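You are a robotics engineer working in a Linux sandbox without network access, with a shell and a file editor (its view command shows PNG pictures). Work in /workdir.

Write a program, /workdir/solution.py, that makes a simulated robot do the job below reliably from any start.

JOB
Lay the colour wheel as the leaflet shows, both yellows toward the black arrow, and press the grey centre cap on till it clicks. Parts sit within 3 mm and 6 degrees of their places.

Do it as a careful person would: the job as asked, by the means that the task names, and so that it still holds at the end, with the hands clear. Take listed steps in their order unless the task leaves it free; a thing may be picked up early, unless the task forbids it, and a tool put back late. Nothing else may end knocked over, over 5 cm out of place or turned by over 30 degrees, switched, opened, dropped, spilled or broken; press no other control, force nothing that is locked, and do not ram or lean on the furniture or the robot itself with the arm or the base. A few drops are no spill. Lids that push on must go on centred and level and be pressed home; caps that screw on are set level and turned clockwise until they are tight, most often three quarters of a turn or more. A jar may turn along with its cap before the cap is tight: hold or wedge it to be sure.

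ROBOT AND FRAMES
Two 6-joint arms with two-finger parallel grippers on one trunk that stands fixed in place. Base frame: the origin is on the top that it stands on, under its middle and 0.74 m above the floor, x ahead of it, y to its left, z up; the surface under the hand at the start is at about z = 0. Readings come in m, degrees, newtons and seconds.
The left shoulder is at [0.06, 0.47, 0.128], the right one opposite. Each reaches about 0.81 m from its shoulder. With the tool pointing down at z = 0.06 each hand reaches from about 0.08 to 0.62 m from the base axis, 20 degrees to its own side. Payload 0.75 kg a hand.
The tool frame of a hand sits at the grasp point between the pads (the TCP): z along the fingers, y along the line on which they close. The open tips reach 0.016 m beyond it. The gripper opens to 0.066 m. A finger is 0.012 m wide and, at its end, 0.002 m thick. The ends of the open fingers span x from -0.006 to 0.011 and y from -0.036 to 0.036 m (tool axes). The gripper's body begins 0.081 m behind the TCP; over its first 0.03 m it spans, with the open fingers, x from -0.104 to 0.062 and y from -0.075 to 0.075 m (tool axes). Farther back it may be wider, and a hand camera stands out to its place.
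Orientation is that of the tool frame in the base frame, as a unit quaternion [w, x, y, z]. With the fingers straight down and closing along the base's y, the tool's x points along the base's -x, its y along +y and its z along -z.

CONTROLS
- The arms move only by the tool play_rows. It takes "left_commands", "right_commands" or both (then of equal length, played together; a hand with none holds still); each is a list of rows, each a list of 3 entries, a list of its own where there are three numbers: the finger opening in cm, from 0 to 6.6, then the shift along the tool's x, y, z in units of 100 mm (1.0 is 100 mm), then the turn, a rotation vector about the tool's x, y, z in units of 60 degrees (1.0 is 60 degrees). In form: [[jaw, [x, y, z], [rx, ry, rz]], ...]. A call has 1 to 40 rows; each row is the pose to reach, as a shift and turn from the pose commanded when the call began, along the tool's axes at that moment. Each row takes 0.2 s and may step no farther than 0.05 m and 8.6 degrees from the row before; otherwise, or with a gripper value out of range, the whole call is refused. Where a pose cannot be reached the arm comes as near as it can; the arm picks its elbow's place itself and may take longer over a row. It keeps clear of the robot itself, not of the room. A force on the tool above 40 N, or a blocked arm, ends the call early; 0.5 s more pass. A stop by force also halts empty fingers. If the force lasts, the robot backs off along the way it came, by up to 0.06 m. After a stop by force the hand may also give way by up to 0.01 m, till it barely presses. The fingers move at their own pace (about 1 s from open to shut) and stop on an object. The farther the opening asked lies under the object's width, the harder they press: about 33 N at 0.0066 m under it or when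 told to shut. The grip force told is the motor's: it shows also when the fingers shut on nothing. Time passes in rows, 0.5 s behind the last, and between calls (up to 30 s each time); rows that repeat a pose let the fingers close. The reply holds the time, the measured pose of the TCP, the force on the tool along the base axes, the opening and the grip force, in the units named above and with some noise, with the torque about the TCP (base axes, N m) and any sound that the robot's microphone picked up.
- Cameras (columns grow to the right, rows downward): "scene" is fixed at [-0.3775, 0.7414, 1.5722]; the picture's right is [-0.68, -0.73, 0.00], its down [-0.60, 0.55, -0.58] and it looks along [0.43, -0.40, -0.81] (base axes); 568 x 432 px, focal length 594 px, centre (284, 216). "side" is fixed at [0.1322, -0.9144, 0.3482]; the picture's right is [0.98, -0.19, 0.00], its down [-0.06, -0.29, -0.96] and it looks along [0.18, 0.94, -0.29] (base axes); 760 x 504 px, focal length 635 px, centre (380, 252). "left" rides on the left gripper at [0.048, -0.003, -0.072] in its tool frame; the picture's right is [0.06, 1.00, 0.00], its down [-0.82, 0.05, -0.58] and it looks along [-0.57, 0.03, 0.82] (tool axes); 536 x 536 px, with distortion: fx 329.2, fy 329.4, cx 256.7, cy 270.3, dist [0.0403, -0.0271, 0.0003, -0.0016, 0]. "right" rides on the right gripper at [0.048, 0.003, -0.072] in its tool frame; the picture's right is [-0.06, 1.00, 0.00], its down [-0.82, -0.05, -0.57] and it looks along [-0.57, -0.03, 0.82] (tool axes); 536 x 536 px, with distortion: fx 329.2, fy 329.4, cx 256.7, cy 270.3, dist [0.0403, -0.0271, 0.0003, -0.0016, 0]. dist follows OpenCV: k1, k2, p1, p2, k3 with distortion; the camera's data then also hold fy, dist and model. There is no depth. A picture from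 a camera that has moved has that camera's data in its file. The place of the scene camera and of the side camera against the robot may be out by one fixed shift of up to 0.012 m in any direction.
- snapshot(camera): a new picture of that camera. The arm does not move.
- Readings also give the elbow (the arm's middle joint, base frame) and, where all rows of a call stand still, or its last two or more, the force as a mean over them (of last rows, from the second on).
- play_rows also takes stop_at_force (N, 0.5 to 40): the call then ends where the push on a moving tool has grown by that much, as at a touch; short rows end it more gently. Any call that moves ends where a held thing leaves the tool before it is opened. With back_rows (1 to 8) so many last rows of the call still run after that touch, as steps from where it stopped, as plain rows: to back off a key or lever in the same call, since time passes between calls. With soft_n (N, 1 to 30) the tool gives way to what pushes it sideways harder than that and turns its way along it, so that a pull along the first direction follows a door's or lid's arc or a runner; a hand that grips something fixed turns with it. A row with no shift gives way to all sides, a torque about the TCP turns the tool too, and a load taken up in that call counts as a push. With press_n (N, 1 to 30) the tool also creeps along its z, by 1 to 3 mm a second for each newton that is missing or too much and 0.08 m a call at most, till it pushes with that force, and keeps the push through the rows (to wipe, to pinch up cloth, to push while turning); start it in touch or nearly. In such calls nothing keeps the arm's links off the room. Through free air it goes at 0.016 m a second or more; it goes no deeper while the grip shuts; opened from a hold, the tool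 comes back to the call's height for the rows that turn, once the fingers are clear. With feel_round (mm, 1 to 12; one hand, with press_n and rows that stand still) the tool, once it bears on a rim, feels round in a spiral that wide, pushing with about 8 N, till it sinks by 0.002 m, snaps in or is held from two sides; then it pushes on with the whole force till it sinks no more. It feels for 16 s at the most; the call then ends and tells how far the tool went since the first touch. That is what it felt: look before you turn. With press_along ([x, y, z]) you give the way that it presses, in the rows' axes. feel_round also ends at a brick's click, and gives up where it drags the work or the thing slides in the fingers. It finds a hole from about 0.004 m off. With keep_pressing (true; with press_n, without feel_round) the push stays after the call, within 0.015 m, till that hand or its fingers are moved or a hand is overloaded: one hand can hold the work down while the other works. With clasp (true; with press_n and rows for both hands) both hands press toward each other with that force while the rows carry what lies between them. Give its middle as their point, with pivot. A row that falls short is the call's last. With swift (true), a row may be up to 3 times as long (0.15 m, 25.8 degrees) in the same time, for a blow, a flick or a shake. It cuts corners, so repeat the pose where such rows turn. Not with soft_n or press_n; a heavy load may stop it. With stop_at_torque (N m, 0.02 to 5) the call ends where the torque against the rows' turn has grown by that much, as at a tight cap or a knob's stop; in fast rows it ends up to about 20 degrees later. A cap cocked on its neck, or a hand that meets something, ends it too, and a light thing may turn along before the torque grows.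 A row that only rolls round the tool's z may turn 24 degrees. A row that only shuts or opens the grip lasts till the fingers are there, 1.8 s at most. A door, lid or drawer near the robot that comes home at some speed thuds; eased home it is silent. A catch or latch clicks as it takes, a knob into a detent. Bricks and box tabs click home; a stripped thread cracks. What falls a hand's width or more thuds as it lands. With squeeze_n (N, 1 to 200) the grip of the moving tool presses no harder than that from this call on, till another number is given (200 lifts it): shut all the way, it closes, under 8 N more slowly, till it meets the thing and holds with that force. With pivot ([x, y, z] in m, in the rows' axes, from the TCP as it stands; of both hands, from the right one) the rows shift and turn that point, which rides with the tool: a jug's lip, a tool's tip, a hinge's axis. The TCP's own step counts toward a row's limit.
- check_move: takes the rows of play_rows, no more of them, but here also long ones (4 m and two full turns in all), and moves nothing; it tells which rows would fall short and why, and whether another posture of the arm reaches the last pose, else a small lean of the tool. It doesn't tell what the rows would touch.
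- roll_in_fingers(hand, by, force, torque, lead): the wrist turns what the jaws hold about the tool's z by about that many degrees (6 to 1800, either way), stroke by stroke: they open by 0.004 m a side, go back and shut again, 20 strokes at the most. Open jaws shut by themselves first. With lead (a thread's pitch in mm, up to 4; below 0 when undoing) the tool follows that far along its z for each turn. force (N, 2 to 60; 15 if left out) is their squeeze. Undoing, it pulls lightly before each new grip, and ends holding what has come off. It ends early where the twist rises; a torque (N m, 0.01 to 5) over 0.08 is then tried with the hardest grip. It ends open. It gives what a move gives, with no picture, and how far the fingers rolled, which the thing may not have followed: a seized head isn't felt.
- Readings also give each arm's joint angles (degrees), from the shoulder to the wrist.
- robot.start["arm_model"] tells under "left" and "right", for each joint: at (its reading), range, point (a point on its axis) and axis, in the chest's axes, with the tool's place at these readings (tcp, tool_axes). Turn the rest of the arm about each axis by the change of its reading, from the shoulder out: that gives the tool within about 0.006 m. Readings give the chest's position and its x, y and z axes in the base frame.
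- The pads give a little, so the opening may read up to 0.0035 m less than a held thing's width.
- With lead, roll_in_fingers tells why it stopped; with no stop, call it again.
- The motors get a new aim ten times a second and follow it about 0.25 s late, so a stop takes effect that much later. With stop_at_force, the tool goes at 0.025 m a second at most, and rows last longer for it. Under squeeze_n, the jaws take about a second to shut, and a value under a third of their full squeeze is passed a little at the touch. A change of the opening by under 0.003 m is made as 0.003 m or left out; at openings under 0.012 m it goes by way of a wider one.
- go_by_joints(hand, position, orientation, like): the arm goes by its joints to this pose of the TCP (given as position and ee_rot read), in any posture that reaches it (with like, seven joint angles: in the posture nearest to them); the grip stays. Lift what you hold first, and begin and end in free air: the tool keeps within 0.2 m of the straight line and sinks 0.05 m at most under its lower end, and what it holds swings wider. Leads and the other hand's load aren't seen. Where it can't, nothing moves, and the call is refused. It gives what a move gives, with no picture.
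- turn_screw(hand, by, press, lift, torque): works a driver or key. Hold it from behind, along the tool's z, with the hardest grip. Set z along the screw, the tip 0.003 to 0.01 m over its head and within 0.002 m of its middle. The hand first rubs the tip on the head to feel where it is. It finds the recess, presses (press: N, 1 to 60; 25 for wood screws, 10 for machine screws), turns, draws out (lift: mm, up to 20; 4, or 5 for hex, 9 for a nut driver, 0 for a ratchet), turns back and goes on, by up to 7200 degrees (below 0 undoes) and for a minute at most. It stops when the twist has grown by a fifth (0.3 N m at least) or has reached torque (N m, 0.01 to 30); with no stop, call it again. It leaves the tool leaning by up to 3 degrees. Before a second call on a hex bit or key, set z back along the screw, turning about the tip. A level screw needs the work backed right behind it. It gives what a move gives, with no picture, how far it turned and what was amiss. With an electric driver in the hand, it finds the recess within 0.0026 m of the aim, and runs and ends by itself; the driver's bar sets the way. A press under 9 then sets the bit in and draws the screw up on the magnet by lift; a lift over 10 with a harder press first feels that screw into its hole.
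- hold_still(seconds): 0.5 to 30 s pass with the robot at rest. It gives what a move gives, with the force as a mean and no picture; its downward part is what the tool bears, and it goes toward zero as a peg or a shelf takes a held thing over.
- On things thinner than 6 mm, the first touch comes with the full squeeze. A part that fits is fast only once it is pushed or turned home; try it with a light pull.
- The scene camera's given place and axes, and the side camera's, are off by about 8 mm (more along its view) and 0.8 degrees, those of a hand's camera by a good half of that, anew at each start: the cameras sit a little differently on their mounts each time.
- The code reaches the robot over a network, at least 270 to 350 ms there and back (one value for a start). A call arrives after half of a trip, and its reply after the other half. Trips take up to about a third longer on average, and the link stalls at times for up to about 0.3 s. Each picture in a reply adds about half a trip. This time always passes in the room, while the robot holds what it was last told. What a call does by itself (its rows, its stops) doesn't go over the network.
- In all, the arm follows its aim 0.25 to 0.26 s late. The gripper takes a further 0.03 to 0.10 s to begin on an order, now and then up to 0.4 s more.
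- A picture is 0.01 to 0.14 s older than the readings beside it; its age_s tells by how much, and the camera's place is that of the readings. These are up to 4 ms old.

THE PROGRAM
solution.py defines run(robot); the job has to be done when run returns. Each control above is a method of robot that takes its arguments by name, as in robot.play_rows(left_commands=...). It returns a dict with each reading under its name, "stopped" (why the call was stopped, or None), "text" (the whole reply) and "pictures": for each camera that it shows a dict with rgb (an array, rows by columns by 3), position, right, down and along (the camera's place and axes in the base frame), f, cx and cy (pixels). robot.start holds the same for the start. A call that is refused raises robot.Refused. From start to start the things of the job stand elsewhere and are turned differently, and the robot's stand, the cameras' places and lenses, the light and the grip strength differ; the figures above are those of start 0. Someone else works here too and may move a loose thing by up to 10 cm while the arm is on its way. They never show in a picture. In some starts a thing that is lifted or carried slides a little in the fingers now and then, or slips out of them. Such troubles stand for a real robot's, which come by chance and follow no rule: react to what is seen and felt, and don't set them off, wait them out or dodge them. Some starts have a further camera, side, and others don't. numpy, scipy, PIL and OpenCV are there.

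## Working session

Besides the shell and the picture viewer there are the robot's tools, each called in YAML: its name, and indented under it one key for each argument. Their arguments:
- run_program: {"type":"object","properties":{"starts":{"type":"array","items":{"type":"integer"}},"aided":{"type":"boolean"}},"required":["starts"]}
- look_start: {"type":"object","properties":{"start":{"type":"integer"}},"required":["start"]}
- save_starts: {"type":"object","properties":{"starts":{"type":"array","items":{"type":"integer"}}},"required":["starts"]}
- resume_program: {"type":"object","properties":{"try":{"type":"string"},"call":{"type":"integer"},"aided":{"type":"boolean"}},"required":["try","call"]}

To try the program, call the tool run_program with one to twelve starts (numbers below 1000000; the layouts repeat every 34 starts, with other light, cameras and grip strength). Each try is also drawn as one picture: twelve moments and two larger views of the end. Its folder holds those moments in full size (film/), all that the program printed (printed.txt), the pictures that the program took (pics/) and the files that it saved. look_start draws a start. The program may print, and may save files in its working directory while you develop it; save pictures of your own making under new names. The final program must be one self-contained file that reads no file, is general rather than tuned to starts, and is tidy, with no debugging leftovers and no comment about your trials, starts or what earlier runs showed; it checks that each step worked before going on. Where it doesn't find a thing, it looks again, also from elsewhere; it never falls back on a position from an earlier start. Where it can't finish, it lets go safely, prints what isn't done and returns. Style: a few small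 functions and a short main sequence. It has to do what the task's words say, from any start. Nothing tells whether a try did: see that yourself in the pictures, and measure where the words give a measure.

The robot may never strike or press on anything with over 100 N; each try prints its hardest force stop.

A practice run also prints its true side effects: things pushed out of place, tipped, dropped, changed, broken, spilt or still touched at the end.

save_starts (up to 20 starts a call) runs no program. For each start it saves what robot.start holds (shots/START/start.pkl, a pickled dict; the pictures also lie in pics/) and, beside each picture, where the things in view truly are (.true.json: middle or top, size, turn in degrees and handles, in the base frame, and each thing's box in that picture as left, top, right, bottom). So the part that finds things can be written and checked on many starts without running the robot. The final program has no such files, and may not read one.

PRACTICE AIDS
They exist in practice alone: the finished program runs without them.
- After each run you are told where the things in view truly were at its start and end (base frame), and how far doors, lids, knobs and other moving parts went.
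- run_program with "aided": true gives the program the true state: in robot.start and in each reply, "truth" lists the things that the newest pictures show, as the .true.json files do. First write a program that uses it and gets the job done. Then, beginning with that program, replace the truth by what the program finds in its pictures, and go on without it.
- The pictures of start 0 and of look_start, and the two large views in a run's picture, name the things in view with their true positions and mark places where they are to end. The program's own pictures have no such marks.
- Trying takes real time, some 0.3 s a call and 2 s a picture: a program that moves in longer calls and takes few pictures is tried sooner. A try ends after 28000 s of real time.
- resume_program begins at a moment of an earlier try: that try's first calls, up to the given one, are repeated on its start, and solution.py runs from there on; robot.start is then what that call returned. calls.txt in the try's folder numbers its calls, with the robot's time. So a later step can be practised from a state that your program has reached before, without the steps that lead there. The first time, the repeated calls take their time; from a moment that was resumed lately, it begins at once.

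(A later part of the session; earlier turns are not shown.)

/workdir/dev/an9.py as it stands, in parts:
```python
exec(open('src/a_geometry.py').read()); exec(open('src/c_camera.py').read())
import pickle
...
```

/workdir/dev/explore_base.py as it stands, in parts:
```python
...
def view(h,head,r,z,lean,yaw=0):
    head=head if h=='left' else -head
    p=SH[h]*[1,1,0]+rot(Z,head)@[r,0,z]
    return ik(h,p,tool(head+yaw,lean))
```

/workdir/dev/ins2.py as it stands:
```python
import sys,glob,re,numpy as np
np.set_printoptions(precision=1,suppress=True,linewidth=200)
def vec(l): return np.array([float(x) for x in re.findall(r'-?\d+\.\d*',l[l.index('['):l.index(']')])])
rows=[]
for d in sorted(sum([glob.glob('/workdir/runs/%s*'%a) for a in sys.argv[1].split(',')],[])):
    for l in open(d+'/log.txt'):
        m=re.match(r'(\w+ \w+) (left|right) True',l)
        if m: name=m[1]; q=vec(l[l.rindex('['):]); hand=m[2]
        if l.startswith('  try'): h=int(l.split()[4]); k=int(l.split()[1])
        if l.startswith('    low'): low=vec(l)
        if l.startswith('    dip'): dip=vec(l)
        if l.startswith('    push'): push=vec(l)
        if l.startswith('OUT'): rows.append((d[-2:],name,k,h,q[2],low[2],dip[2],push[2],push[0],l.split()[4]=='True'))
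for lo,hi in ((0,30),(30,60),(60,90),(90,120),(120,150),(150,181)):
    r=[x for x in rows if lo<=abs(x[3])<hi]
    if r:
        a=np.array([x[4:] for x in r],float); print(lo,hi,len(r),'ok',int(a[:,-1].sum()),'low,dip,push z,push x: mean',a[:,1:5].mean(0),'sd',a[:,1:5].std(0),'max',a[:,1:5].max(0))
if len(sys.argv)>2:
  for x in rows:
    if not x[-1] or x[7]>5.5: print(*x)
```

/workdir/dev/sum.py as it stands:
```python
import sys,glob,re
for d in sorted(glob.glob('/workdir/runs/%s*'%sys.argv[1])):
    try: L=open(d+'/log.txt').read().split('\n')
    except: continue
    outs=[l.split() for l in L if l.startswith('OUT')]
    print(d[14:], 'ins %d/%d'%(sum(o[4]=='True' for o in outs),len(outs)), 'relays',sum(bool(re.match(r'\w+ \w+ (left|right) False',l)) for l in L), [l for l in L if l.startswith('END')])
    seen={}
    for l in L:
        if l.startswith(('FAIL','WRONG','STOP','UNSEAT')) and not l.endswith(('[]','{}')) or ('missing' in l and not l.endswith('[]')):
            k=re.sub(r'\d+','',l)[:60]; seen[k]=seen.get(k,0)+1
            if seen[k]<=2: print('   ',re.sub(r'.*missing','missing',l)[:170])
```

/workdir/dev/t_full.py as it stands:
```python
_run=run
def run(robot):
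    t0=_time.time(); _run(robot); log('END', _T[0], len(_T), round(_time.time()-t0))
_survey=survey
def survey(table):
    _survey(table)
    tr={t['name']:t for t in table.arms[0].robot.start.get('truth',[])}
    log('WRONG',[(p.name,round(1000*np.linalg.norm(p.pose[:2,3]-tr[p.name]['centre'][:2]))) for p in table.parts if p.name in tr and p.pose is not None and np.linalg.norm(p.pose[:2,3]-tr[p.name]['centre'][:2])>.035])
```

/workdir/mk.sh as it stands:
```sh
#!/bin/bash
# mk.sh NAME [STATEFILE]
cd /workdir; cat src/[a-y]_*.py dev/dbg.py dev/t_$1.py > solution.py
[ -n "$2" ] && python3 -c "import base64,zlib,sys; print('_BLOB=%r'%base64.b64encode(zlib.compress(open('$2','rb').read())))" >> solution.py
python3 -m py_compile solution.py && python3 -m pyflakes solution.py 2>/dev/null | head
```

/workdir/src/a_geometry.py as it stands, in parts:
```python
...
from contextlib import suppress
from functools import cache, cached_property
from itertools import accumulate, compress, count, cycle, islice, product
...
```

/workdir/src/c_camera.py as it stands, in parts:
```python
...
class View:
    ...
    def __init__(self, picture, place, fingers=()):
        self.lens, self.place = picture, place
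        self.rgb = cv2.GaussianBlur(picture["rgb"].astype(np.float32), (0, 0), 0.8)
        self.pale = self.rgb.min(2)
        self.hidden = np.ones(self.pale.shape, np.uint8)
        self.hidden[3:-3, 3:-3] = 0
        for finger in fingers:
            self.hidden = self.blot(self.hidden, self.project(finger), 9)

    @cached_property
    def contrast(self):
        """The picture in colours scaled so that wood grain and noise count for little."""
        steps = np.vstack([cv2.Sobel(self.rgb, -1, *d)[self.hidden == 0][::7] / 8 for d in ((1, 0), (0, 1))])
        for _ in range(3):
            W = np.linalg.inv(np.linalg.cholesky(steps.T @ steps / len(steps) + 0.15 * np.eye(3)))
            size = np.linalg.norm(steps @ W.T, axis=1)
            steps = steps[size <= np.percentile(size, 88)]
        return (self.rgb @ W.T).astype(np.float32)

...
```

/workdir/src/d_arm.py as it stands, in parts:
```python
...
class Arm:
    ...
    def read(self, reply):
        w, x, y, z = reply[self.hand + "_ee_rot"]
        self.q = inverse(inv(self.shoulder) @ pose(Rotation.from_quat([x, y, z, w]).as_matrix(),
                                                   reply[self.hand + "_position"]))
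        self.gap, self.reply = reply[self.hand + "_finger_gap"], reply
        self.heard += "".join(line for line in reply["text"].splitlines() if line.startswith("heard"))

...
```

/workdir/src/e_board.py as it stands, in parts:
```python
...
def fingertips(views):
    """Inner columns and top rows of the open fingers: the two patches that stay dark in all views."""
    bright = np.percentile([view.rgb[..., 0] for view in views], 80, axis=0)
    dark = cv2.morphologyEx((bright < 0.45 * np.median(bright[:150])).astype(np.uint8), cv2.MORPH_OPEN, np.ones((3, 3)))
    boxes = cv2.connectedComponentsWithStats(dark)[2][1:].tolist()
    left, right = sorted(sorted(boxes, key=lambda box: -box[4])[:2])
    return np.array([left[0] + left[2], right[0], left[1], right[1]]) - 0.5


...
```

run_program:
  starts: [39,40,41,42,43,44,45,46,47,48]
  aided: true

```text
start 39: the program ran to its end; ended at 1717 s after 753 calls; force stops 0; side effects: none; picture: runs/033_start39/film.png
truly, at the start (base frame, m): colour wheel board middle [0.386, 0.072, 0.019], turned 89.0 degrees; yellow kite middle [0.603, 0.421, 0.014], turned -29.0 degrees; red kite middle [0.416, 0.347, 0.014], turned 142.0 degrees; blue kite middle [0.166, 0.244, 0.014], turned 12.0 degrees; orange triangle middle [0.535, -0.175, 0.014], turned -172.0 degrees; violet triangle middle [0.148, -0.123, 0.014], turned 20.0 degrees; green triangle middle [0.469, -0.32, 0.014], turned 77.0 degrees; yellow segment middle [0.289, -0.305, 0.014], turned 117.0 degrees; amber segment middle [0.305, 0.28, 0.014], turned -46.0 degrees; orange segment middle [0.376, -0.236, 0.014], turned -130.0 degrees; scarlet segment middle [0.238, 0.466, 0.014], turned -178.0 degrees; red segment middle [0.195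, 0.084, 0.014], turned -38.0 degrees; magenta segment middle [0.266, -0.112, 0.014], turned 169.0 degrees; violet segment middle [0.377, 0.481, 0.014], turned 162.0 degrees; indigo segment middle [0.194, -0.193, 0.014], turned -2.0 degrees; blue segment middle [0.225, 0.335, 0.014], turned 173.0 degrees
truly, at the end (base frame, m): colour wheel board middle [0.385, 0.072, 0.019], turned 89.0 degrees; yellow kite middle [0.348, 0.072, 0.03], turned 90.0 degrees; red kite middle [0.404, 0.103, 0.03], turned -31.0 degrees; blue kite middle [0.403, 0.039, 0.03], turned -151.0 degrees; orange triangle middle [0.357, 0.122, 0.03], turned 29.0 degrees; violet triangle middle [0.443, 0.071, 0.03], turned -91.0 degrees; green triangle middle [0.356, 0.022, 0.03], turned 149.0 degrees; yellow segment middle [0.288, 0.073, 0.03], turned 90.0 degrees; amber segment middle [0.302, 0.121, 0.03], turned 60.0 degrees; orange segment middle [0.338, 0.156, 0.03], turned 29.0 degrees; scarlet segment middle [0.386, 0.169, 0.03], turned -1.0 degrees; red segment middle [0.434, 0.155, 0.03], turned -31.0 degrees; magenta segment middle [0.469, 0.119, 0.03], turned -61.0 degrees; violet segment middle [0.481, 0.071, 0.03], turned -90.0 degrees; indigo segment middle [0.468, 0.022, 0.03], turned -121.0 degrees; blue segment middle [0.431, -0.012, 0.03], turned -151.0 degrees
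The yellow kite needs another try: it is not where it was

start 40: the program did not end by itself; ended at 264 s after 138 calls; force stops 0; side effects: none; picture: runs/033_start40/film.png
truly, at the start (base frame, m): colour wheel board middle [0.34, 0.05, 0.019], turned -90.0 degrees; yellow kite middle [0.424, 0.282, 0.014], turned -93.0 degrees; red kite middle [0.324, 0.496, 0.014], turned 47.0 degrees; blue kite middle [0.518, 0.415, 0.014], turned -157.0 degrees; orange triangle middle [0.45, -0.178, 0.014], turned 95.0 degrees; violet triangle middle [0.252, -0.171, 0.014], turned 17.0 degrees; green triangle middle [0.514, -0.129, 0.014], turned 87.0 degrees; yellow segment middle [0.126, 0.084, 0.014], turned 107.0 degrees; amber segment middle [0.174, 0.348, 0.014], turned -35.0 degrees; orange segment middle [0.17, -0.253, 0.014], turned 170.0 degrees; scarlet segment middle [0.207, 0.253, 0.014], turned 8.0 degrees; red segment middle [0.508, 0.227, 0.014], turned -175.0 degrees; magenta segment middle [0.047, -0.096, 0.014], turned 34.0 degrees; violet segment middle [0.298, 0.243, 0.014], turned -126.0 degrees; indigo segment middle [0.417, -0.294, 0.014], turned -17.0 degrees; blue segment middle [0.514, 0.329, 0.014], turned 18.0 degrees
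truly, at the end (base frame, m): colour wheel board middle [0.34, 0.05, 0.019], turned -90.0 degrees; yellow kite middle [0.424, 0.282, 0.014], turned -93.0 degrees; red kite middle [0.324, 0.496, 0.014], turned 47.0 degrees; blue kite middle [0.518, 0.415, 0.014], turned -157.0 degrees; orange triangle middle [0.45, -0.178, 0.014], turned 95.0 degrees; violet triangle middle [0.252, -0.171, 0.014], turned 17.0 degrees; green triangle middle [0.514, -0.129, 0.014], turned 87.0 degrees; yellow segment middle [0.126, 0.084, 0.014], turned 107.0 degrees; amber segment middle [0.174, 0.348, 0.014], turned -35.0 degrees; orange segment middle [0.17, -0.253, 0.014], turned 170.0 degrees; scarlet segment middle [0.207, 0.253, 0.014], turned 8.0 degrees; red segment middle [0.508, 0.227, 0.014], turned -175.0 degrees; magenta segment middle [0.047, -0.096, 0.014], turned 34.0 degrees; violet segment middle [0.298, 0.243, 0.014], turned -126.0 degrees; indigo segment middle [0.417, -0.294, 0.014], turned -17.0 degrees; blue segment middle [0.514, 0.329, 0.014], turned 18.0 degrees

start 41: the program ran to its end; ended at 1853 s after 784 calls; force stops 0; side effects: none; picture: runs/033_start41/film.png
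truly, at the start (base frame, m): colour wheel board middle [0.43, -0.077, 0.019], turned -90.0 degrees; yellow kite middle [0.431, 0.419, 0.014], turned 114.0 degrees; red kite middle [0.496, 0.281, 0.014], turned 30.0 degrees; blue kite middle [0.445, 0.143, 0.014], turned -150.0 degrees; orange triangle middle [0.531, -0.327, 0.014], turned -113.0 degrees; violet triangle middle [0.14, -0.144, 0.014], turned -167.0 degrees; green triangle middle [0.367, -0.381, 0.014], turned 21.0 degrees; yellow segment middle [0.186, -0.222, 0.014], turned -136.0 degrees; amber segment middle [0.251, 0.353, 0.014], turned 5.0 degrees; orange segment middle [0.215, -0.426, 0.014], turned -81.0 degrees; scarlet segment middle [0.284, 0.167, 0.014], turned -10.0 degrees; red segment middle [0.195, 0.102, 0.014], turned 15.0 degrees; magenta segment middle [0.2, -0.025, 0.014], turned 143.0 degrees; violet segment middle [0.08, 0.101, 0.014], turned -92.0 degrees; indigo segment middle [0.442, -0.472, 0.014], turned 82.0 degrees; blue segment middle [0.35, 0.446, 0.014], turned -98.0 degrees
truly, at the end (base frame, m): colour wheel board middle [0.426, -0.078, 0.019], turned -90.0 degrees; yellow kite middle [0.464, -0.078, 0.03], turned -90.0 degrees; red kite middle [0.406, -0.11, 0.03], turned 150.0 degrees; blue kite middle [0.408, -0.045, 0.03], turned 30.0 degrees; orange triangle middle [0.455, -0.127, 0.03], turned -150.0 degrees; violet triangle middle [0.368, -0.077, 0.03], turned 90.0 degrees; green triangle middle [0.455, -0.028, 0.03], turned -30.0 degrees; yellow segment middle [0.522, -0.078, 0.03], turned -90.0 degrees; amber segment middle [0.51, -0.126, 0.03], turned -120.0 degrees; orange segment middle [0.474, -0.162, 0.03], turned -150.0 degrees; scarlet segment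 middle [0.425, -0.175, 0.03], turned 180.0 degrees; red segment middle [0.376, -0.161, 0.03], turned 150.0 degrees; magenta segment middle [0.342, -0.126, 0.03], turned 120.0 degrees; violet segment middle [0.329, -0.077, 0.03], turned 90.0 degrees; indigo segment middle [0.341, -0.03, 0.03], turned 60.0 degrees; blue segment middle [0.377, 0.006, 0.03], turned 30.0 degrees

start 42: the simulator could not run this start; take another

start 43: the simulator could not run this start; take another

start 44: the simulator could not run this start; take another

start 45: the simulator could not run this start; take another

start 46: the simulator could not run this start; take another

start 47: the simulator could not run this start; take another

start 48: the program ran to its end; ended at 1717 s after 732 calls; force stops 0; side effects: none; picture: runs/033_start48/film.png
truly, at the start (base frame, m): colour wheel board middle [0.372, -0.015, 0.019], turned -85.0 degrees; yellow kite middle [0.406, 0.319, 0.014], turned 29.0 degrees; red kite middle [0.45, 0.446, 0.014], turned 44.0 degrees; blue kite middle [0.133, 0.093, 0.014], turned 1.0 degrees; orange triangle middle [0.494, -0.233, 0.014], turned -35.0 degrees; violet triangle middle [0.293, -0.229, 0.014], turned -165.0 degrees; green triangle middle [0.48, -0.455, 0.014], turned 11.0 degrees; yellow segment middle [0.547, -0.34, 0.014], turned -68.0 degrees; amber segment middle [0.236, 0.292, 0.014], turned -77.0 degrees; orange segment middle [0.17, -0.179, 0.014], turned 110.0 degrees; scarlet segment middle [0.515, 0.299, 0.014], turned -134.0 degrees; red segment middle [0.142, -0.049, 0.014], turned 105.0 degrees; magenta segment middle [0.272, -0.473, 0.014], turned 83.0 degrees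; violet segment middle [0.342, 0.23, 0.014], turned 99.0 degrees; indigo segment middle [0.383, -0.331, 0.014], turned -6.0 degrees; blue segment middle [0.346, 0.505, 0.014], turned -104.0 degrees
truly, at the end (base frame, m): colour wheel board middle [0.37, -0.016, 0.019], turned -85.0 degrees; yellow kite middle [0.408, -0.013, 0.03], turned -85.0 degrees; red kite middle [0.354, -0.05, 0.03], turned 155.0 degrees; blue kite middle [0.349, 0.014, 0.03], turned 35.0 degrees; orange triangle middle [0.404, -0.064, 0.03], turned -145.0 degrees; violet triangle middle [0.313, -0.02, 0.03], turned 95.0 degrees; green triangle middle [0.394, 0.035, 0.03], turned -25.0 degrees; yellow segment middle [0.466, -0.008, 0.03], turned -83.0 degrees; amber segment middle [0.458, -0.057, 0.03], turned -114.0 degrees; orange segment middle [0.427, -0.095, 0.03], turned -145.0 degrees; scarlet segment middle [0.38, -0.113, 0.03], turned -174.0 degrees; red segment middle [0.33, -0.104, 0.03], turned 155.0 degrees; magenta segment middle [0.292, -0.073, 0.03], turned 125.0 degrees; violet segment middle [0.274, -0.026, 0.03], turned 94.0 degrees; indigo segment middle [0.282, 0.025, 0.03], turned 65.0 degrees; blue segment middle [0.315, 0.062, 0.03], turned 35.0 degrees
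```

```bash
cd /workdir; python3 dev/sum.py 033; python3 dev/ins2.py 033 1
```

```text
033_start39 ins 18/18 relays 3 ['END 1716.5 754 1373']
    FAIL yellow kite Setback('it is not where it was') 53 ['', '']
033_start40 ins 0/0 relays 0 []
033_start41 ins 18/18 relays 7 ['END 1852.5 785 1414']
033_start42 ins 0/0 relays 0 []
033_start43 ins 0/0 relays 0 []
033_start44 ins 0/0 relays 0 []
033_start45 ins 0/0 relays 0 []
033_start46 ins 0/0 relays 0 []
033_start47 ins 0/0 relays 0 []
033_start48 ins 18/18 relays 4 ['END 1717.3 733 1357']
0 30 2 ok 2 low,dip,push z,push x: mean [11.6  3.7  0.6  1.5] sd [0.5 0.3 0.9 0.1] max [12.   4.1  1.4  1.6]
30 60 1 ok 1 low,dip,push z,push x: mean [10.3  3.5  0.  -0.4] sd [0. 0. 0. 0.] max [10.3  3.5  0.  -0.4]
60 90 2 ok 2 low,dip,push z,push x: mean [10.5  2.7  3.3  1.2] sd [0.8 1.  0.1 0.8] max [11.2  3.6  3.4  2. ]
90 120 3 ok 3 low,dip,push z,push x: mean [ 9.3  3.3  1.9 -1.2] sd [1.4 0.4 1.  0.2] max [10.9  3.7  2.6 -0.9]
120 150 19 ok 19 low,dip,push z,push x: mean [10.   3.   1.  -0.8] sd [0.9 0.9 0.7 0.9] max [11.8  4.2  2.2  0.7]
150 181 27 ok 27 low,dip,push z,push x: mean [10.1  3.   0.8 -1.3] sd [1.  1.  1.2 0.7] max [12.3  4.2  3.5  0.1]
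```

```bash
cd /workdir && free -m; df -h /workdir /tmp | cat; cat /sys/fs/cgroup/memory.max /sys/fs/cgroup/memory.peak /sys/fs/cgroup/memory.events 2>/dev/null; du -sh runs; for s in 40 42 43; do echo $s; ls runs/033_start$s | grep -v "^v0" | tr '\n' ' '; ls runs/033_start$s | grep -c "^v0"; tail -2 runs/033_start$s/printed.txt | cut -c1-200; tail -1 runs/033_start$s/calls.txt; done
```

```text
               total        used        free      shared  buff/cache   available
Mem:            3984         346        3636          13         235        3638
Swap:              0           0           0
Filesystem      Size  Used Avail Use% Mounted on
/dev/vda        252G  6.7G   75G   9% /
/dev/vda        252G  6.7G   75G   9% /
5.0G	runs
40
calls.txt film film.png log.txt pics printed.txt solution.py 53
138 263.2 s snapshot
42
log.txt pics printed.txt solution.py 53
43
log.txt pics printed.txt solution.py 48tail: cannot open 'runs/033_start42/calls.txt' for reading: No such file or directory
tail: cannot open 'runs/033_start43/calls.txt' for reading: No such file or directory
```

```bash
cd /workdir && (dmesg 2>/dev/null | grep -i "out of memory\|oom-kill" | tail -3 | cut -c1-220); python3 - <<'E'
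def sub(f,a,b,n=1):
    s=open(f).read(); assert s.count(a)>=1,(f,a); open(f,'w').write(s.replace(a,b) if n==0 else s.replace(a,b,n))
sub('src/a_geometry.py','cache, cached_property','cache, lru_cache')
sub('src/c_camera.py','''        self.rgb = cv2.GaussianBlur(picture["rgb"].astype(np.float32), (0, 0), 0.8)
        self.pale = self.rgb.min(2)
        self.hidden = np.ones(self.pale.shape, np.uint8)
''','''        self.hidden = np.ones(picture["rgb"].shape[:2], np.uint8)
''')
sub('src/c_camera.py','''    @cached_property
''','''    @property
    @lru_cache(1)
    def rgb(self):
        return cv2.GaussianBlur(self.lens["rgb"].astype(np.float32), (0, 0), 0.8)

    @property
    @lru_cache(1)
    def pale(self):
        return self.rgb.min(2)

    @property
    @lru_cache(1)
''')
sub('src/e_board.py','[view.rgb[..., 0] for view in views]','[view.rgb[..., 0].copy() for view in views]')
sub('dev/t_full.py',"round(_time.time()-t0))","round(_time.time()-t0), round(_time.process_time()), __import__('resource').getrusage(0).ru_maxrss//1024)")
E
rm -rf runs/033_start4[02-7] runs/0[01]*/v0*.pkl; ./mk.sh full
```

```text
(no output)
```

run_program:
  starts: [40,42,43,44,45,46,47,49]
  aided: true

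```text
start 40: the program ran to its end; ended at 1608 s after 735 calls; force stops 0; side effects: none; picture: runs/034_start40/film.png
truly, at the start (base frame, m): colour wheel board middle [0.34, 0.05, 0.019], turned -90.0 degrees; yellow kite middle [0.424, 0.282, 0.014], turned -93.0 degrees; red kite middle [0.324, 0.496, 0.014], turned 47.0 degrees; blue kite middle [0.518, 0.415, 0.014], turned -157.0 degrees; orange triangle middle [0.45, -0.178, 0.014], turned 95.0 degrees; violet triangle middle [0.252, -0.171, 0.014], turned 17.0 degrees; green triangle middle [0.514, -0.129, 0.014], turned 87.0 degrees; yellow segment middle [0.126, 0.084, 0.014], turned 107.0 degrees; amber segment middle [0.174, 0.348, 0.014], turned -35.0 degrees; orange segment middle [0.17, -0.253, 0.014], turned 170.0 degrees; scarlet segment middle [0.207, 0.253, 0.014], turned 8.0 degrees; red segment middle [0.508, 0.227, 0.014], turned -175.0 degrees; magenta segment middle [0.047, -0.096, 0.014], turned 34.0 degrees; violet segment middle [0.298, 0.243, 0.014], turned -126.0 degrees; indigo segment middle [0.417, -0.294, 0.014], turned -17.0 degrees; blue segment middle [0.514, 0.329, 0.014], turned 18.0 degrees
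truly, at the end (base frame, m): colour wheel board middle [0.338, 0.049, 0.019], turned -90.0 degrees; yellow kite middle [0.376, 0.049, 0.03], turned -90.0 degrees; red kite middle [0.319, 0.016, 0.03], turned 150.0 degrees; blue kite middle [0.319, 0.081, 0.03], turned 30.0 degrees; orange triangle middle [0.367, -0.002, 0.03], turned -150.0 degrees; violet triangle middle [0.28, 0.047, 0.03], turned 90.0 degrees; green triangle middle [0.367, 0.098, 0.03], turned -30.0 degrees; yellow segment middle [0.434, 0.049, 0.03], turned -90.0 degrees; amber segment middle [0.422, 0.0, 0.03], turned -120.0 degrees; orange segment middle [0.386, -0.035, 0.03], turned -149.0 degrees; scarlet segment middle [0.338, -0.048, 0.03], turned -180.0 degrees; red segment middle [0.289, -0.035, 0.03], turned 149.0 degrees; magenta segment middle [0.254, 0.0, 0.03], turned 120.0 degrees; violet segment middle [0.241, 0.048, 0.03], turned 90.0 degrees; indigo segment middle [0.253, 0.096, 0.03], turned 59.0 degrees; blue segment middle [0.289, 0.132, 0.03], turned 30.0 degrees
The scarlet segment needs another try: the fingers missed it

start 42: the program ran to its end; ended at 1931 s after 864 calls; force stops 0; side effects: none; picture: runs/034_start42/film.png
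truly, at the start (base frame, m): colour wheel board middle [0.441, -0.091, 0.019], turned -179.0 degrees; yellow kite middle [0.098, 0.339, 0.014], turned -35.0 degrees; red kite middle [0.482, 0.188, 0.014], turned -74.0 degrees; blue kite middle [0.287, 0.296, 0.014], turned 153.0 degrees; orange triangle middle [0.458, -0.299, 0.014], turned -9.0 degrees; violet triangle middle [0.315, -0.37, 0.014], turned -157.0 degrees; green triangle middle [0.27, -0.59, 0.014], turned 76.0 degrees; yellow segment middle [0.245, -0.287, 0.014], turned 80.0 degrees; amber segment middle [0.35, 0.144, 0.014], turned -88.0 degrees; orange segment middle [0.345, -0.464, 0.014], turned -106.0 degrees; scarlet segment middle [0.4, 0.346, 0.014], turned -3.0 degrees; red segment middle [0.157, -0.107, 0.014], turned -142.0 degrees; magenta segment middle [0.125, -0.224, 0.014], turned -27.0 degrees; violet segment middle [0.268, 0.179, 0.014], turned -41.0 degrees; indigo segment middle [0.581, -0.354, 0.014], turned -96.0 degrees; blue segment middle [0.417, 0.098, 0.014], turned 169.0 degrees
truly, at the end (base frame, m): colour wheel board middle [0.44, -0.092, 0.019], turned -179.0 degrees; yellow kite middle [0.441, -0.129, 0.03], turned -179.0 degrees; red kite middle [0.408, -0.074, 0.03], turned 60.0 degrees; blue kite middle [0.473, -0.073, 0.03], turned -59.0 degrees; orange triangle middle [0.391, -0.121, 0.03], turned 121.0 degrees; violet triangle middle [0.44, -0.034, 0.03], turned 1.0 degrees; green triangle middle [0.491, -0.12, 0.03], turned -119.0 degrees; yellow segment middle [0.442, -0.188, 0.03], turned 180.0 degrees; amber segment middle [0.393, -0.176, 0.03], turned 151.0 degrees; orange segment middle [0.357, -0.141, 0.03], turned 120.0 degrees; scarlet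 segment middle [0.344, -0.093, 0.03], turned 90.0 degrees; red segment middle [0.356, -0.045, 0.03], turned 61.0 degrees; magenta segment middle [0.392, -0.009, 0.03], turned 31.0 degrees; violet segment middle [0.439, 0.005, 0.03], turned 2.0 degrees; indigo segment middle [0.488, -0.007, 0.03], turned -29.0 degrees; blue segment middle [0.523, -0.042, 0.03], turned -59.0 degrees
The indigo segment needs another try: it is not seen in the hand

start 43: the program ran to its end; ended at 1733 s after 763 calls; force stops 0; side effects: none; picture: runs/034_start43/film.png
truly, at the start (base frame, m): colour wheel board middle [0.405, 0.003, 0.019], turned -88.0 degrees; yellow kite middle [0.544, 0.203, 0.014], turned 92.0 degrees; red kite middle [0.524, 0.389, 0.014], turned -10.0 degrees; blue kite middle [0.424, 0.216, 0.014], turned 1.0 degrees; orange triangle middle [0.552, -0.214, 0.014], turned 70.0 degrees; violet triangle middle [0.076, -0.102, 0.014], turned 36.0 degrees; green triangle middle [0.476, -0.492, 0.014], turned -124.0 degrees; yellow segment middle [0.248, -0.189, 0.014], turned -122.0 degrees; amber segment middle [0.174, 0.114, 0.014], turned 21.0 degrees; orange segment middle [0.299, -0.418, 0.014], turned -78.0 degrees; scarlet segment middle [0.269, 0.284, 0.014], turned 9.0 degrees; red segment middle [0.368, 0.387, 0.014], turned -175.0 degrees; magenta segment middle [0.176, -0.343, 0.014], turned 16.0 degrees; violet segment middle [0.437, 0.5, 0.014], turned -101.0 degrees; indigo segment middle [0.478, -0.319, 0.014], turned -86.0 degrees; blue segment middle [0.296, 0.21, 0.014], turned 19.0 degrees
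truly, at the end (base frame, m): colour wheel board middle [0.402, 0.005, 0.019], turned -88.0 degrees; yellow kite middle [0.441, 0.006, 0.03], turned -88.0 degrees; red kite middle [0.385, -0.029, 0.03], turned 153.0 degrees; blue kite middle [0.382, 0.036, 0.03], turned 32.0 degrees; orange triangle middle [0.434, -0.044, 0.03], turned -148.0 degrees; violet triangle middle [0.345, 0.001, 0.03], turned 93.0 degrees; green triangle middle [0.43, 0.056, 0.03], turned -28.0 degrees; yellow segment middle [0.499, 0.009, 0.03], turned -88.0 degrees; amber segment middle [0.488, -0.04, 0.03], turned -117.0 degrees; orange segment middle [0.455, -0.077, 0.03], turned -148.0 degrees; scarlet segment middle [0.407, -0.092, 0.03], turned -177.0 degrees; red segment middle [0.358, -0.081, 0.03], turned 154.0 degrees; magenta segment middle [0.321, -0.048, 0.03], turned 122.0 degrees; violet segment middle [0.306, 0.001, 0.03], turned 92.0 degrees; indigo segment middle [0.317, 0.05, 0.03], turned 63.0 degrees; blue segment middle [0.351, 0.086, 0.03], turned 32.0 degrees

start 44: the program ran to its end; ended at 1801 s after 815 calls; force stops 0; side effects: none; picture: runs/034_start44/film.png
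truly, at the start (base frame, m): colour wheel board middle [0.39, 0.0, 0.019], turned -90.0 degrees; yellow kite middle [0.419, 0.267, 0.014], turned -109.0 degrees; red kite middle [0.29, 0.317, 0.014], turned -98.0 degrees; blue kite middle [0.094, 0.305, 0.014], turned 76.0 degrees; orange triangle middle [0.387, -0.19, 0.014], turned 12.0 degrees; violet triangle middle [0.346, -0.467, 0.014], turned 1.0 degrees; green triangle middle [0.506, -0.299, 0.014], turned -67.0 degrees; yellow segment middle [0.194, -0.138, 0.014], turned 30.0 degrees; amber segment middle [0.55, 0.305, 0.014], turned -157.0 degrees; orange segment middle [0.371, -0.374, 0.014], turned 23.0 degrees; scarlet segment middle [0.15, 0.08, 0.014], turned 39.0 degrees; red segment middle [0.442, 0.389, 0.014], turned -100.0 degrees; magenta segment middle [0.281, -0.293, 0.014], turned 85.0 degrees; violet segment middle [0.182, 0.26, 0.014], turned -38.0 degrees; indigo segment middle [0.506, -0.444, 0.014], turned 106.0 degrees; blue segment middle [0.557, 0.218, 0.014], turned -98.0 degrees
truly, at the end (base frame, m): colour wheel board middle [0.39, 0.0, 0.019], turned -90.0 degrees; yellow kite middle [0.428, 0.0, 0.03], turned -90.0 degrees; red kite middle [0.371, -0.033, 0.03], turned 150.0 degrees; blue kite middle [0.371, 0.032, 0.03], turned 30.0 degrees; orange triangle middle [0.419, -0.05, 0.03], turned -150.0 degrees; violet triangle middle [0.333, 0.002, 0.03], turned 90.0 degrees; green triangle middle [0.42, 0.049, 0.03], turned -30.0 degrees; yellow segment middle [0.487, 0.0, 0.03], turned -90.0 degrees; amber segment middle [0.474, -0.048, 0.03], turned -120.0 degrees; orange segment middle [0.438, -0.084, 0.03], turned -150.0 degrees; scarlet segment middle [0.39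, -0.097, 0.03], turned 179.0 degrees; red segment middle [0.342, -0.083, 0.03], turned 150.0 degrees; magenta segment middle [0.307, -0.048, 0.03], turned 120.0 degrees; violet segment middle [0.294, 0.0, 0.03], turned 90.0 degrees; indigo segment middle [0.306, 0.049, 0.03], turned 60.0 degrees; blue segment middle [0.342, 0.083, 0.03], turned 30.0 degrees
The green triangle needs another try: it is not seen in the hand

start 45: the program ran to its end; ended at 1681 s after 766 calls; force stops 0; side effects: none; picture: runs/034_start45/film.png
truly, at the start (base frame, m): colour wheel board middle [0.38, 0.095, 0.019], turned -90.0 degrees; yellow kite middle [0.232, 0.534, 0.014], turned -93.0 degrees; red kite middle [0.524, 0.362, 0.014], turned 79.0 degrees; blue kite middle [0.258, 0.404, 0.014], turned 16.0 degrees; orange triangle middle [0.585, -0.195, 0.014], turned 168.0 degrees; violet triangle middle [0.393, -0.239, 0.014], turned -82.0 degrees; green triangle middle [0.372, -0.398, 0.014], turned 9.0 degrees; yellow segment middle [0.563, 0.059, 0.014], turned -80.0 degrees; amber segment middle [0.088, 0.286, 0.014], turned 137.0 degrees; orange segment middle [0.316, -0.267, 0.014], turned 40.0 degrees; scarlet segment middle [0.434, 0.374, 0.014], turned -76.0 degrees; red segment middle [0.551, 0.27, 0.014], turned -90.0 degrees; magenta segment middle [0.453, -0.105, 0.014], turned -97.0 degrees; violet segment middle [0.11, 0.052, 0.014], turned -18.0 degrees; indigo segment middle [0.589, -0.287, 0.014], turned -130.0 degrees; blue segment middle [0.321, 0.291, 0.014], turned -136.0 degrees
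truly, at the end (base frame, m): colour wheel board middle [0.379, 0.095, 0.019], turned -90.0 degrees; yellow kite middle [0.417, 0.095, 0.03], turned -90.0 degrees; red kite middle [0.36, 0.063, 0.03], turned 149.0 degrees; blue kite middle [0.36, 0.127, 0.03], turned 30.0 degrees; orange triangle middle [0.409, 0.046, 0.03], turned -150.0 degrees; violet triangle middle [0.321, 0.096, 0.03], turned 90.0 degrees; green triangle middle [0.408, 0.145, 0.03], turned -30.0 degrees; yellow segment middle [0.475, 0.095, 0.03], turned -91.0 degrees; amber segment middle [0.462, 0.047, 0.03], turned -120.0 degrees; orange segment middle [0.427, 0.012, 0.03], turned -150.0 degrees; scarlet segment middle [0.378, -0.001, 0.03], turned 180.0 degrees; red segment middle [0.33, 0.011, 0.03], turned 150.0 degrees; magenta segment middle [0.295, 0.047, 0.03], turned 119.0 degrees; violet segment middle [0.282, 0.095, 0.03], turned 90.0 degrees; indigo segment middle [0.295, 0.144, 0.03], turned 61.0 degrees; blue segment middle [0.331, 0.18, 0.03], turned 29.0 degrees

start 46: the program ran to its end; ended at 1717 s after 809 calls; force stops 0; side effects: none; picture: runs/034_start46/film.png
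truly, at the start (base frame, m): colour wheel board middle [0.412, 0.117, 0.019], turned -88.0 degrees; yellow kite middle [0.486, 0.375, 0.014], turned -69.0 degrees; red kite middle [0.529, 0.504, 0.014], turned -136.0 degrees; blue kite middle [0.3, 0.382, 0.014], turned 95.0 degrees; orange triangle middle [0.561, -0.194, 0.014], turned 21.0 degrees; violet triangle middle [0.389, -0.12, 0.014], turned -109.0 degrees; green triangle middle [0.361, -0.307, 0.014], turned -86.0 degrees; yellow segment middle [0.195, 0.051, 0.014], turned -175.0 degrees; amber segment middle [0.217, 0.156, 0.014], turned 103.0 degrees; orange segment middle [0.586, -0.298, 0.014], turned 11.0 degrees; scarlet segment middle [0.266, 0.31, 0.014], turned 9.0 degrees; red segment middle [0.144, 0.249, 0.014], turned 51.0 degrees; magenta segment middle [0.269, -0.221, 0.014], turned -167.0 degrees; violet segment middle [0.347, 0.455, 0.014], turned -12.0 degrees; indigo segment middle [0.075, -0.058, 0.014], turned 173.0 degrees; blue segment middle [0.526, 0.59, 0.014], turned 166.0 degrees
truly, at the end (base frame, m): colour wheel board middle [0.412, 0.117, 0.019], turned -88.0 degrees; yellow kite middle [0.451, 0.118, 0.03], turned -88.0 degrees; red kite middle [0.395, 0.083, 0.03], turned 152.0 degrees; blue kite middle [0.393, 0.148, 0.03], turned 32.0 degrees; orange triangle middle [0.443, 0.068, 0.03], turned -148.0 degrees; violet triangle middle [0.355, 0.114, 0.03], turned 92.0 degrees; green triangle middle [0.439, 0.168, 0.03], turned -28.0 degrees; yellow segment middle [0.509, 0.12, 0.03], turned -87.0 degrees; amber segment middle [0.498, 0.07, 0.03], turned -118.0 degrees; orange segment middle [0.463, 0.034, 0.03], turned -148.0 degrees; scarlet segment middle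 [0.416, 0.02, 0.03], turned -178.0 degrees; red segment middle [0.367, 0.031, 0.03], turned 152.0 degrees; magenta segment middle [0.331, 0.066, 0.03], turned 122.0 degrees; violet segment middle [0.316, 0.113, 0.03], turned 92.0 degrees; indigo segment middle [0.328, 0.162, 0.03], turned 62.0 degrees; blue segment middle [0.361, 0.198, 0.03], turned 32.0 degrees

start 47: the program ran to its end; ended at 1629 s after 750 calls; force stops 0; side effects: none; picture: runs/034_start47/film.png
truly, at the start (base frame, m): colour wheel board middle [0.39, 0.0, 0.019], turned -90.0 degrees; yellow kite middle [0.145, 0.153, 0.014], turned 131.0 degrees; red kite middle [0.576, 0.304, 0.014], turned -106.0 degrees; blue kite middle [0.431, 0.241, 0.014], turned -114.0 degrees; orange triangle middle [0.62, -0.269, 0.014], turned 178.0 degrees; violet triangle middle [0.166, -0.175, 0.014], turned 102.0 degrees; green triangle middle [0.332, -0.316, 0.014], turned -163.0 degrees; yellow segment middle [0.517, -0.203, 0.014], turned -54.0 degrees; amber segment middle [0.39, 0.436, 0.014], turned -115.0 degrees; orange segment middle [0.212, -0.418, 0.014], turned -156.0 degrees; scarlet segment middle [0.565, 0.391, 0.014], turned -23.0 degrees; red segment middle [0.144, 0.033, 0.014], turned -31.0 degrees; magenta segment middle [0.366, -0.198, 0.014], turned -30.0 degrees; violet segment middle [0.332, 0.222, 0.014], turned -79.0 degrees; indigo segment middle [0.352, -0.437, 0.014], turned 35.0 degrees; blue segment middle [0.2, 0.259, 0.014], turned -54.0 degrees
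truly, at the end (base frame, m): colour wheel board middle [0.39, 0.0, 0.019], turned -90.0 degrees; yellow kite middle [0.428, 0.0, 0.03], turned -90.0 degrees; red kite middle [0.371, -0.033, 0.03], turned 150.0 degrees; blue kite middle [0.371, 0.032, 0.03], turned 30.0 degrees; orange triangle middle [0.419, -0.049, 0.03], turned -150.0 degrees; violet triangle middle [0.333, 0.002, 0.03], turned 90.0 degrees; green triangle middle [0.418, 0.05, 0.03], turned -30.0 degrees; yellow segment middle [0.487, 0.001, 0.03], turned -90.0 degrees; amber segment middle [0.474, -0.047, 0.03], turned -120.0 degrees; orange segment middle [0.439, -0.084, 0.03], turned -150.0 degrees; scarlet segment middle [0.39, -0.096, 0.03], turned -180.0 degrees; red segment middle [0.341, -0.083, 0.03], turned 150.0 degrees; magenta segment middle [0.306, -0.048, 0.03], turned 120.0 degrees; violet segment middle [0.293, -0.001, 0.03], turned 90.0 degrees; indigo segment middle [0.306, 0.049, 0.03], turned 60.0 degrees; blue segment middle [0.341, 0.083, 0.03], turned 30.0 degrees

start 49: the program ran to its end; ended at 1922 s after 897 calls; force stops 0; side effects: none; picture: runs/034_start49/film.png
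truly, at the start (base frame, m): colour wheel board middle [0.414, -0.075, 0.019], turned -94.0 degrees; yellow kite middle [0.464, 0.222, 0.014], turned -66.0 degrees; red kite middle [0.124, 0.347, 0.014], turned 86.0 degrees; blue kite middle [0.06, 0.14, 0.014], turned -144.0 degrees; orange triangle middle [0.245, -0.329, 0.014], turned 100.0 degrees; violet triangle middle [0.595, -0.308, 0.014], turned 26.0 degrees; green triangle middle [0.221, -0.462, 0.014], turned 56.0 degrees; yellow segment middle [0.415, -0.548, 0.014], turned -158.0 degrees; amber segment middle [0.401, 0.118, 0.014], turned 160.0 degrees; orange segment middle [0.168, -0.208, 0.014], turned -94.0 degrees; scarlet segment middle [0.449, 0.305, 0.014], turned 170.0 degrees; red segment middle [0.296, 0.222, 0.014], turned 86.0 degrees; magenta segment middle [0.077, -0.204, 0.014], turned 64.0 degrees; violet segment middle [0.252, 0.428, 0.014], turned -42.0 degrees; indigo segment middle [0.564, -0.416, 0.014], turned -143.0 degrees; blue segment middle [0.155, -0.029, 0.014], turned -5.0 degrees
truly, at the end (base frame, m): colour wheel board middle [0.413, -0.075, 0.019], turned -94.0 degrees; yellow kite middle [0.451, -0.078, 0.03], turned -94.0 degrees; red kite middle [0.392, -0.106, 0.03], turned 146.0 degrees; blue kite middle [0.396, -0.041, 0.03], turned 26.0 degrees; orange triangle middle [0.438, -0.127, 0.03], turned -154.0 degrees; violet triangle middle [0.355, -0.07, 0.03], turned 86.0 degrees; green triangle middle [0.444, -0.027, 0.03], turned -34.0 degrees; yellow segment middle [0.509, -0.082, 0.03], turned -94.0 degrees; amber segment middle [0.493, -0.129, 0.03], turned -124.0 degrees; orange segment middle [0.455, -0.162, 0.03], turned -154.0 degrees; scarlet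 segment middle [0.406, -0.171, 0.03], turned 176.0 degrees; red segment middle [0.358, -0.155, 0.03], turned 146.0 degrees; magenta segment middle [0.326, -0.118, 0.03], turned 116.0 degrees; violet segment middle [0.316, -0.069, 0.03], turned 87.0 degrees; indigo segment middle [0.332, -0.02, 0.03], turned 56.0 degrees; blue segment middle [0.37, 0.012, 0.03], turned 26.0 degrees
The lime segment needs another try: it does not go into its pocket
```

```bash
cd /workdir; python3 dev/sum.py 034; python3 dev/ins2.py 034 1
```

```text
034_start40 ins 18/18 relays 2 ['END 1608.2 736 847 111 241']
    FAIL scarlet segment Setback('the fingers missed it') 115 ['', '']
034_start42 ins 18/21 relays 8 ['END 1930.6 865 954 122 241']
    FAIL indigo segment Setback('it is not seen in the hand') 155 ['', '']
034_start43 ins 18/18 relays 7 ['END 1732.9 764 844 100 234']
034_start44 ins 18/19 relays 5 ['END 1800.6 816 903 119 240']
    FAIL green triangle Setback('it is not seen in the hand') 88 ['', '']
034_start45 ins 18/19 relays 5 ['END 1681.1 767 870 112 241']
034_start46 ins 18/20 relays 7 ['END 1717.3 810 869 110 241']
034_start47 ins 19/19 relays 4 ['END 1628.4 751 859 108 240']
034_start49 ins 18/23 relays 6 ['END 1921.8 898 951 119 241']
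    FAIL lime segment Setback('it does not go into its pocket') 183 ['', '']
0 30 3 ok 3 low,dip,push z,push x: mean [10.   3.   0.7 -0.9] sd [2.4 0.9 0.5 1.2] max [13.4  4.   1.5  0.7]
30 60 1 ok 1 low,dip,push z,push x: mean [ 8.2  3.8 -0.4 -0.6] sd [0. 0. 0. 0.] max [ 8.2  3.8 -0.4 -0.6]
60 90 10 ok 8 low,dip,push z,push x: mean [9.4 3.3 3.  0.8] sd [1.5 0.7 0.9 2. ] max [11.8  4.3  4.2  6.3]
90 120 19 ok 19 low,dip,push z,push x: mean [10.1  3.3  1.3 -0.1] sd [1.3 0.7 1.  1.2] max [12.6  4.2  3.9  2.2]
120 150 38 ok 35 low,dip,push z,push x: mean [ 9.9  3.4  1.9 -1. ] sd [1.2 0.9 1.1 1. ] max [12.6  4.2  4.1  0.9]
150 181 86 ok 79 low,dip,push z,push x: mean [10.2  3.5  1.4 -1. ] sd [1.2 0.7 1.1 1. ] max [13.7  5.9  4.7  2.1]
42 indigo segment 0 154 51.0 9.92 5.94 4.69 -1.99 False
42 indigo segment 1 -131 51.0 8.64 2.61 1.58 -2.4 False
42 blue segment 0 -151 50.0 6.82 3.41 1.34 -0.28 False
44 yellow segment 0 165 50.0 10.66 3.48 3.09 -1.93 False
45 scarlet segment 0 -173 48.0 10.35 3.99 1.46 -2.69 False
46 blue kite 0 -89 75.0 10.66 3.53 4.15 -1.49 False
46 blue kite 1 61 75.0 10.38 4.3 4.15 6.27 False
49 lime segment 0 -165 42.0 8.04 3.82 1.46 -1.69 False
49 lime segment 1 120 42.0 9.64 3.88 3.93 -0.79 False
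49 lime segment 2 -165 42.0 12.09 3.41 3.19 -2.1 False
49 lime segment 3 120 42.0 11.55 3.87 3.86 -1.99 False
49 lime segment 4 -165 42.0 9.97 5.24 2.79 -2.04 False
```

```bash
cd /workdir; ls; wc -l src/*.py dev/*.py; cat mk.sh
```

```text
__pycache__
dev
mk.sh
pics
runs
shots
solution.py
src
start0
tools_up.py
v
   126 src/a_geometry.py
    93 src/b_things.py
   135 src/c_camera.py
   202 src/d_arm.py
   156 src/e_board.py
   108 src/f_finding.py
   112 src/g_table.py
    95 src/h_planning.py
   142 src/i_handling.py
   136 src/j_seating.py
   123 src/k_main.py
    16 dev/an1.py
    34 dev/an10.py
    29 dev/an11.py
    25 dev/an12.py
    19 dev/an13.py
    36 dev/an14.py
    22 dev/an15.py
    19 dev/an16.py
    34 dev/an17.py
    41 dev/an18.py
    40 dev/an2.py
     7 dev/an21.py
    51 dev/an22.py
    12 dev/an23.py
    20 dev/an24.py
    26 dev/an25.py
    13 dev/an26.py
     8 dev/an3.py
    64 dev/an4.py
    17 dev/an5.py
    36 dev/an6.py
    28 dev/an7.py
    50 dev/an8.py
    17 dev/an9.py
    42 dev/dbg.py
    73 dev/explore_base.py
    21 dev/geo_fit.py
    15 dev/ins.py
    20 dev/ins2.py
    25 dev/kin.py
    31 dev/lib.py
    15 dev/rect.py
     5 dev/show.py
    11 dev/sum.py
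    46 dev/t_cap.py
    17 dev/t_cap2.py
     1 dev/t_common.py
     8 dev/t_full.py
    26 dev/t_nudge.py
    17 dev/t_one.py
    62 dev/t_put.py
    14 dev/t_ramp.py
    14 dev/t_rep.py
    19 dev/t_stiff.py
    23 dev/t_survey.py
     5 dev/t_truth.py
    19 dev/t_under.py
    80 dev/vis0.py
  2701 total
#!/bin/bash
# mk.sh NAME [STATEFILE]
cd /workdir; cat src/[a-y]_*.py dev/dbg.py dev/t_$1.py > solution.py
[ -n "$2" ] && python3 -c "import base64,zlib,sys; print('_BLOB=%r'%base64.b64encode(zlib.compress(open('$2','rb').read())))" >> solution.py
python3 -m py_compile solution.py && python3 -m pyflakes solution.py 2>/dev/null | head
```

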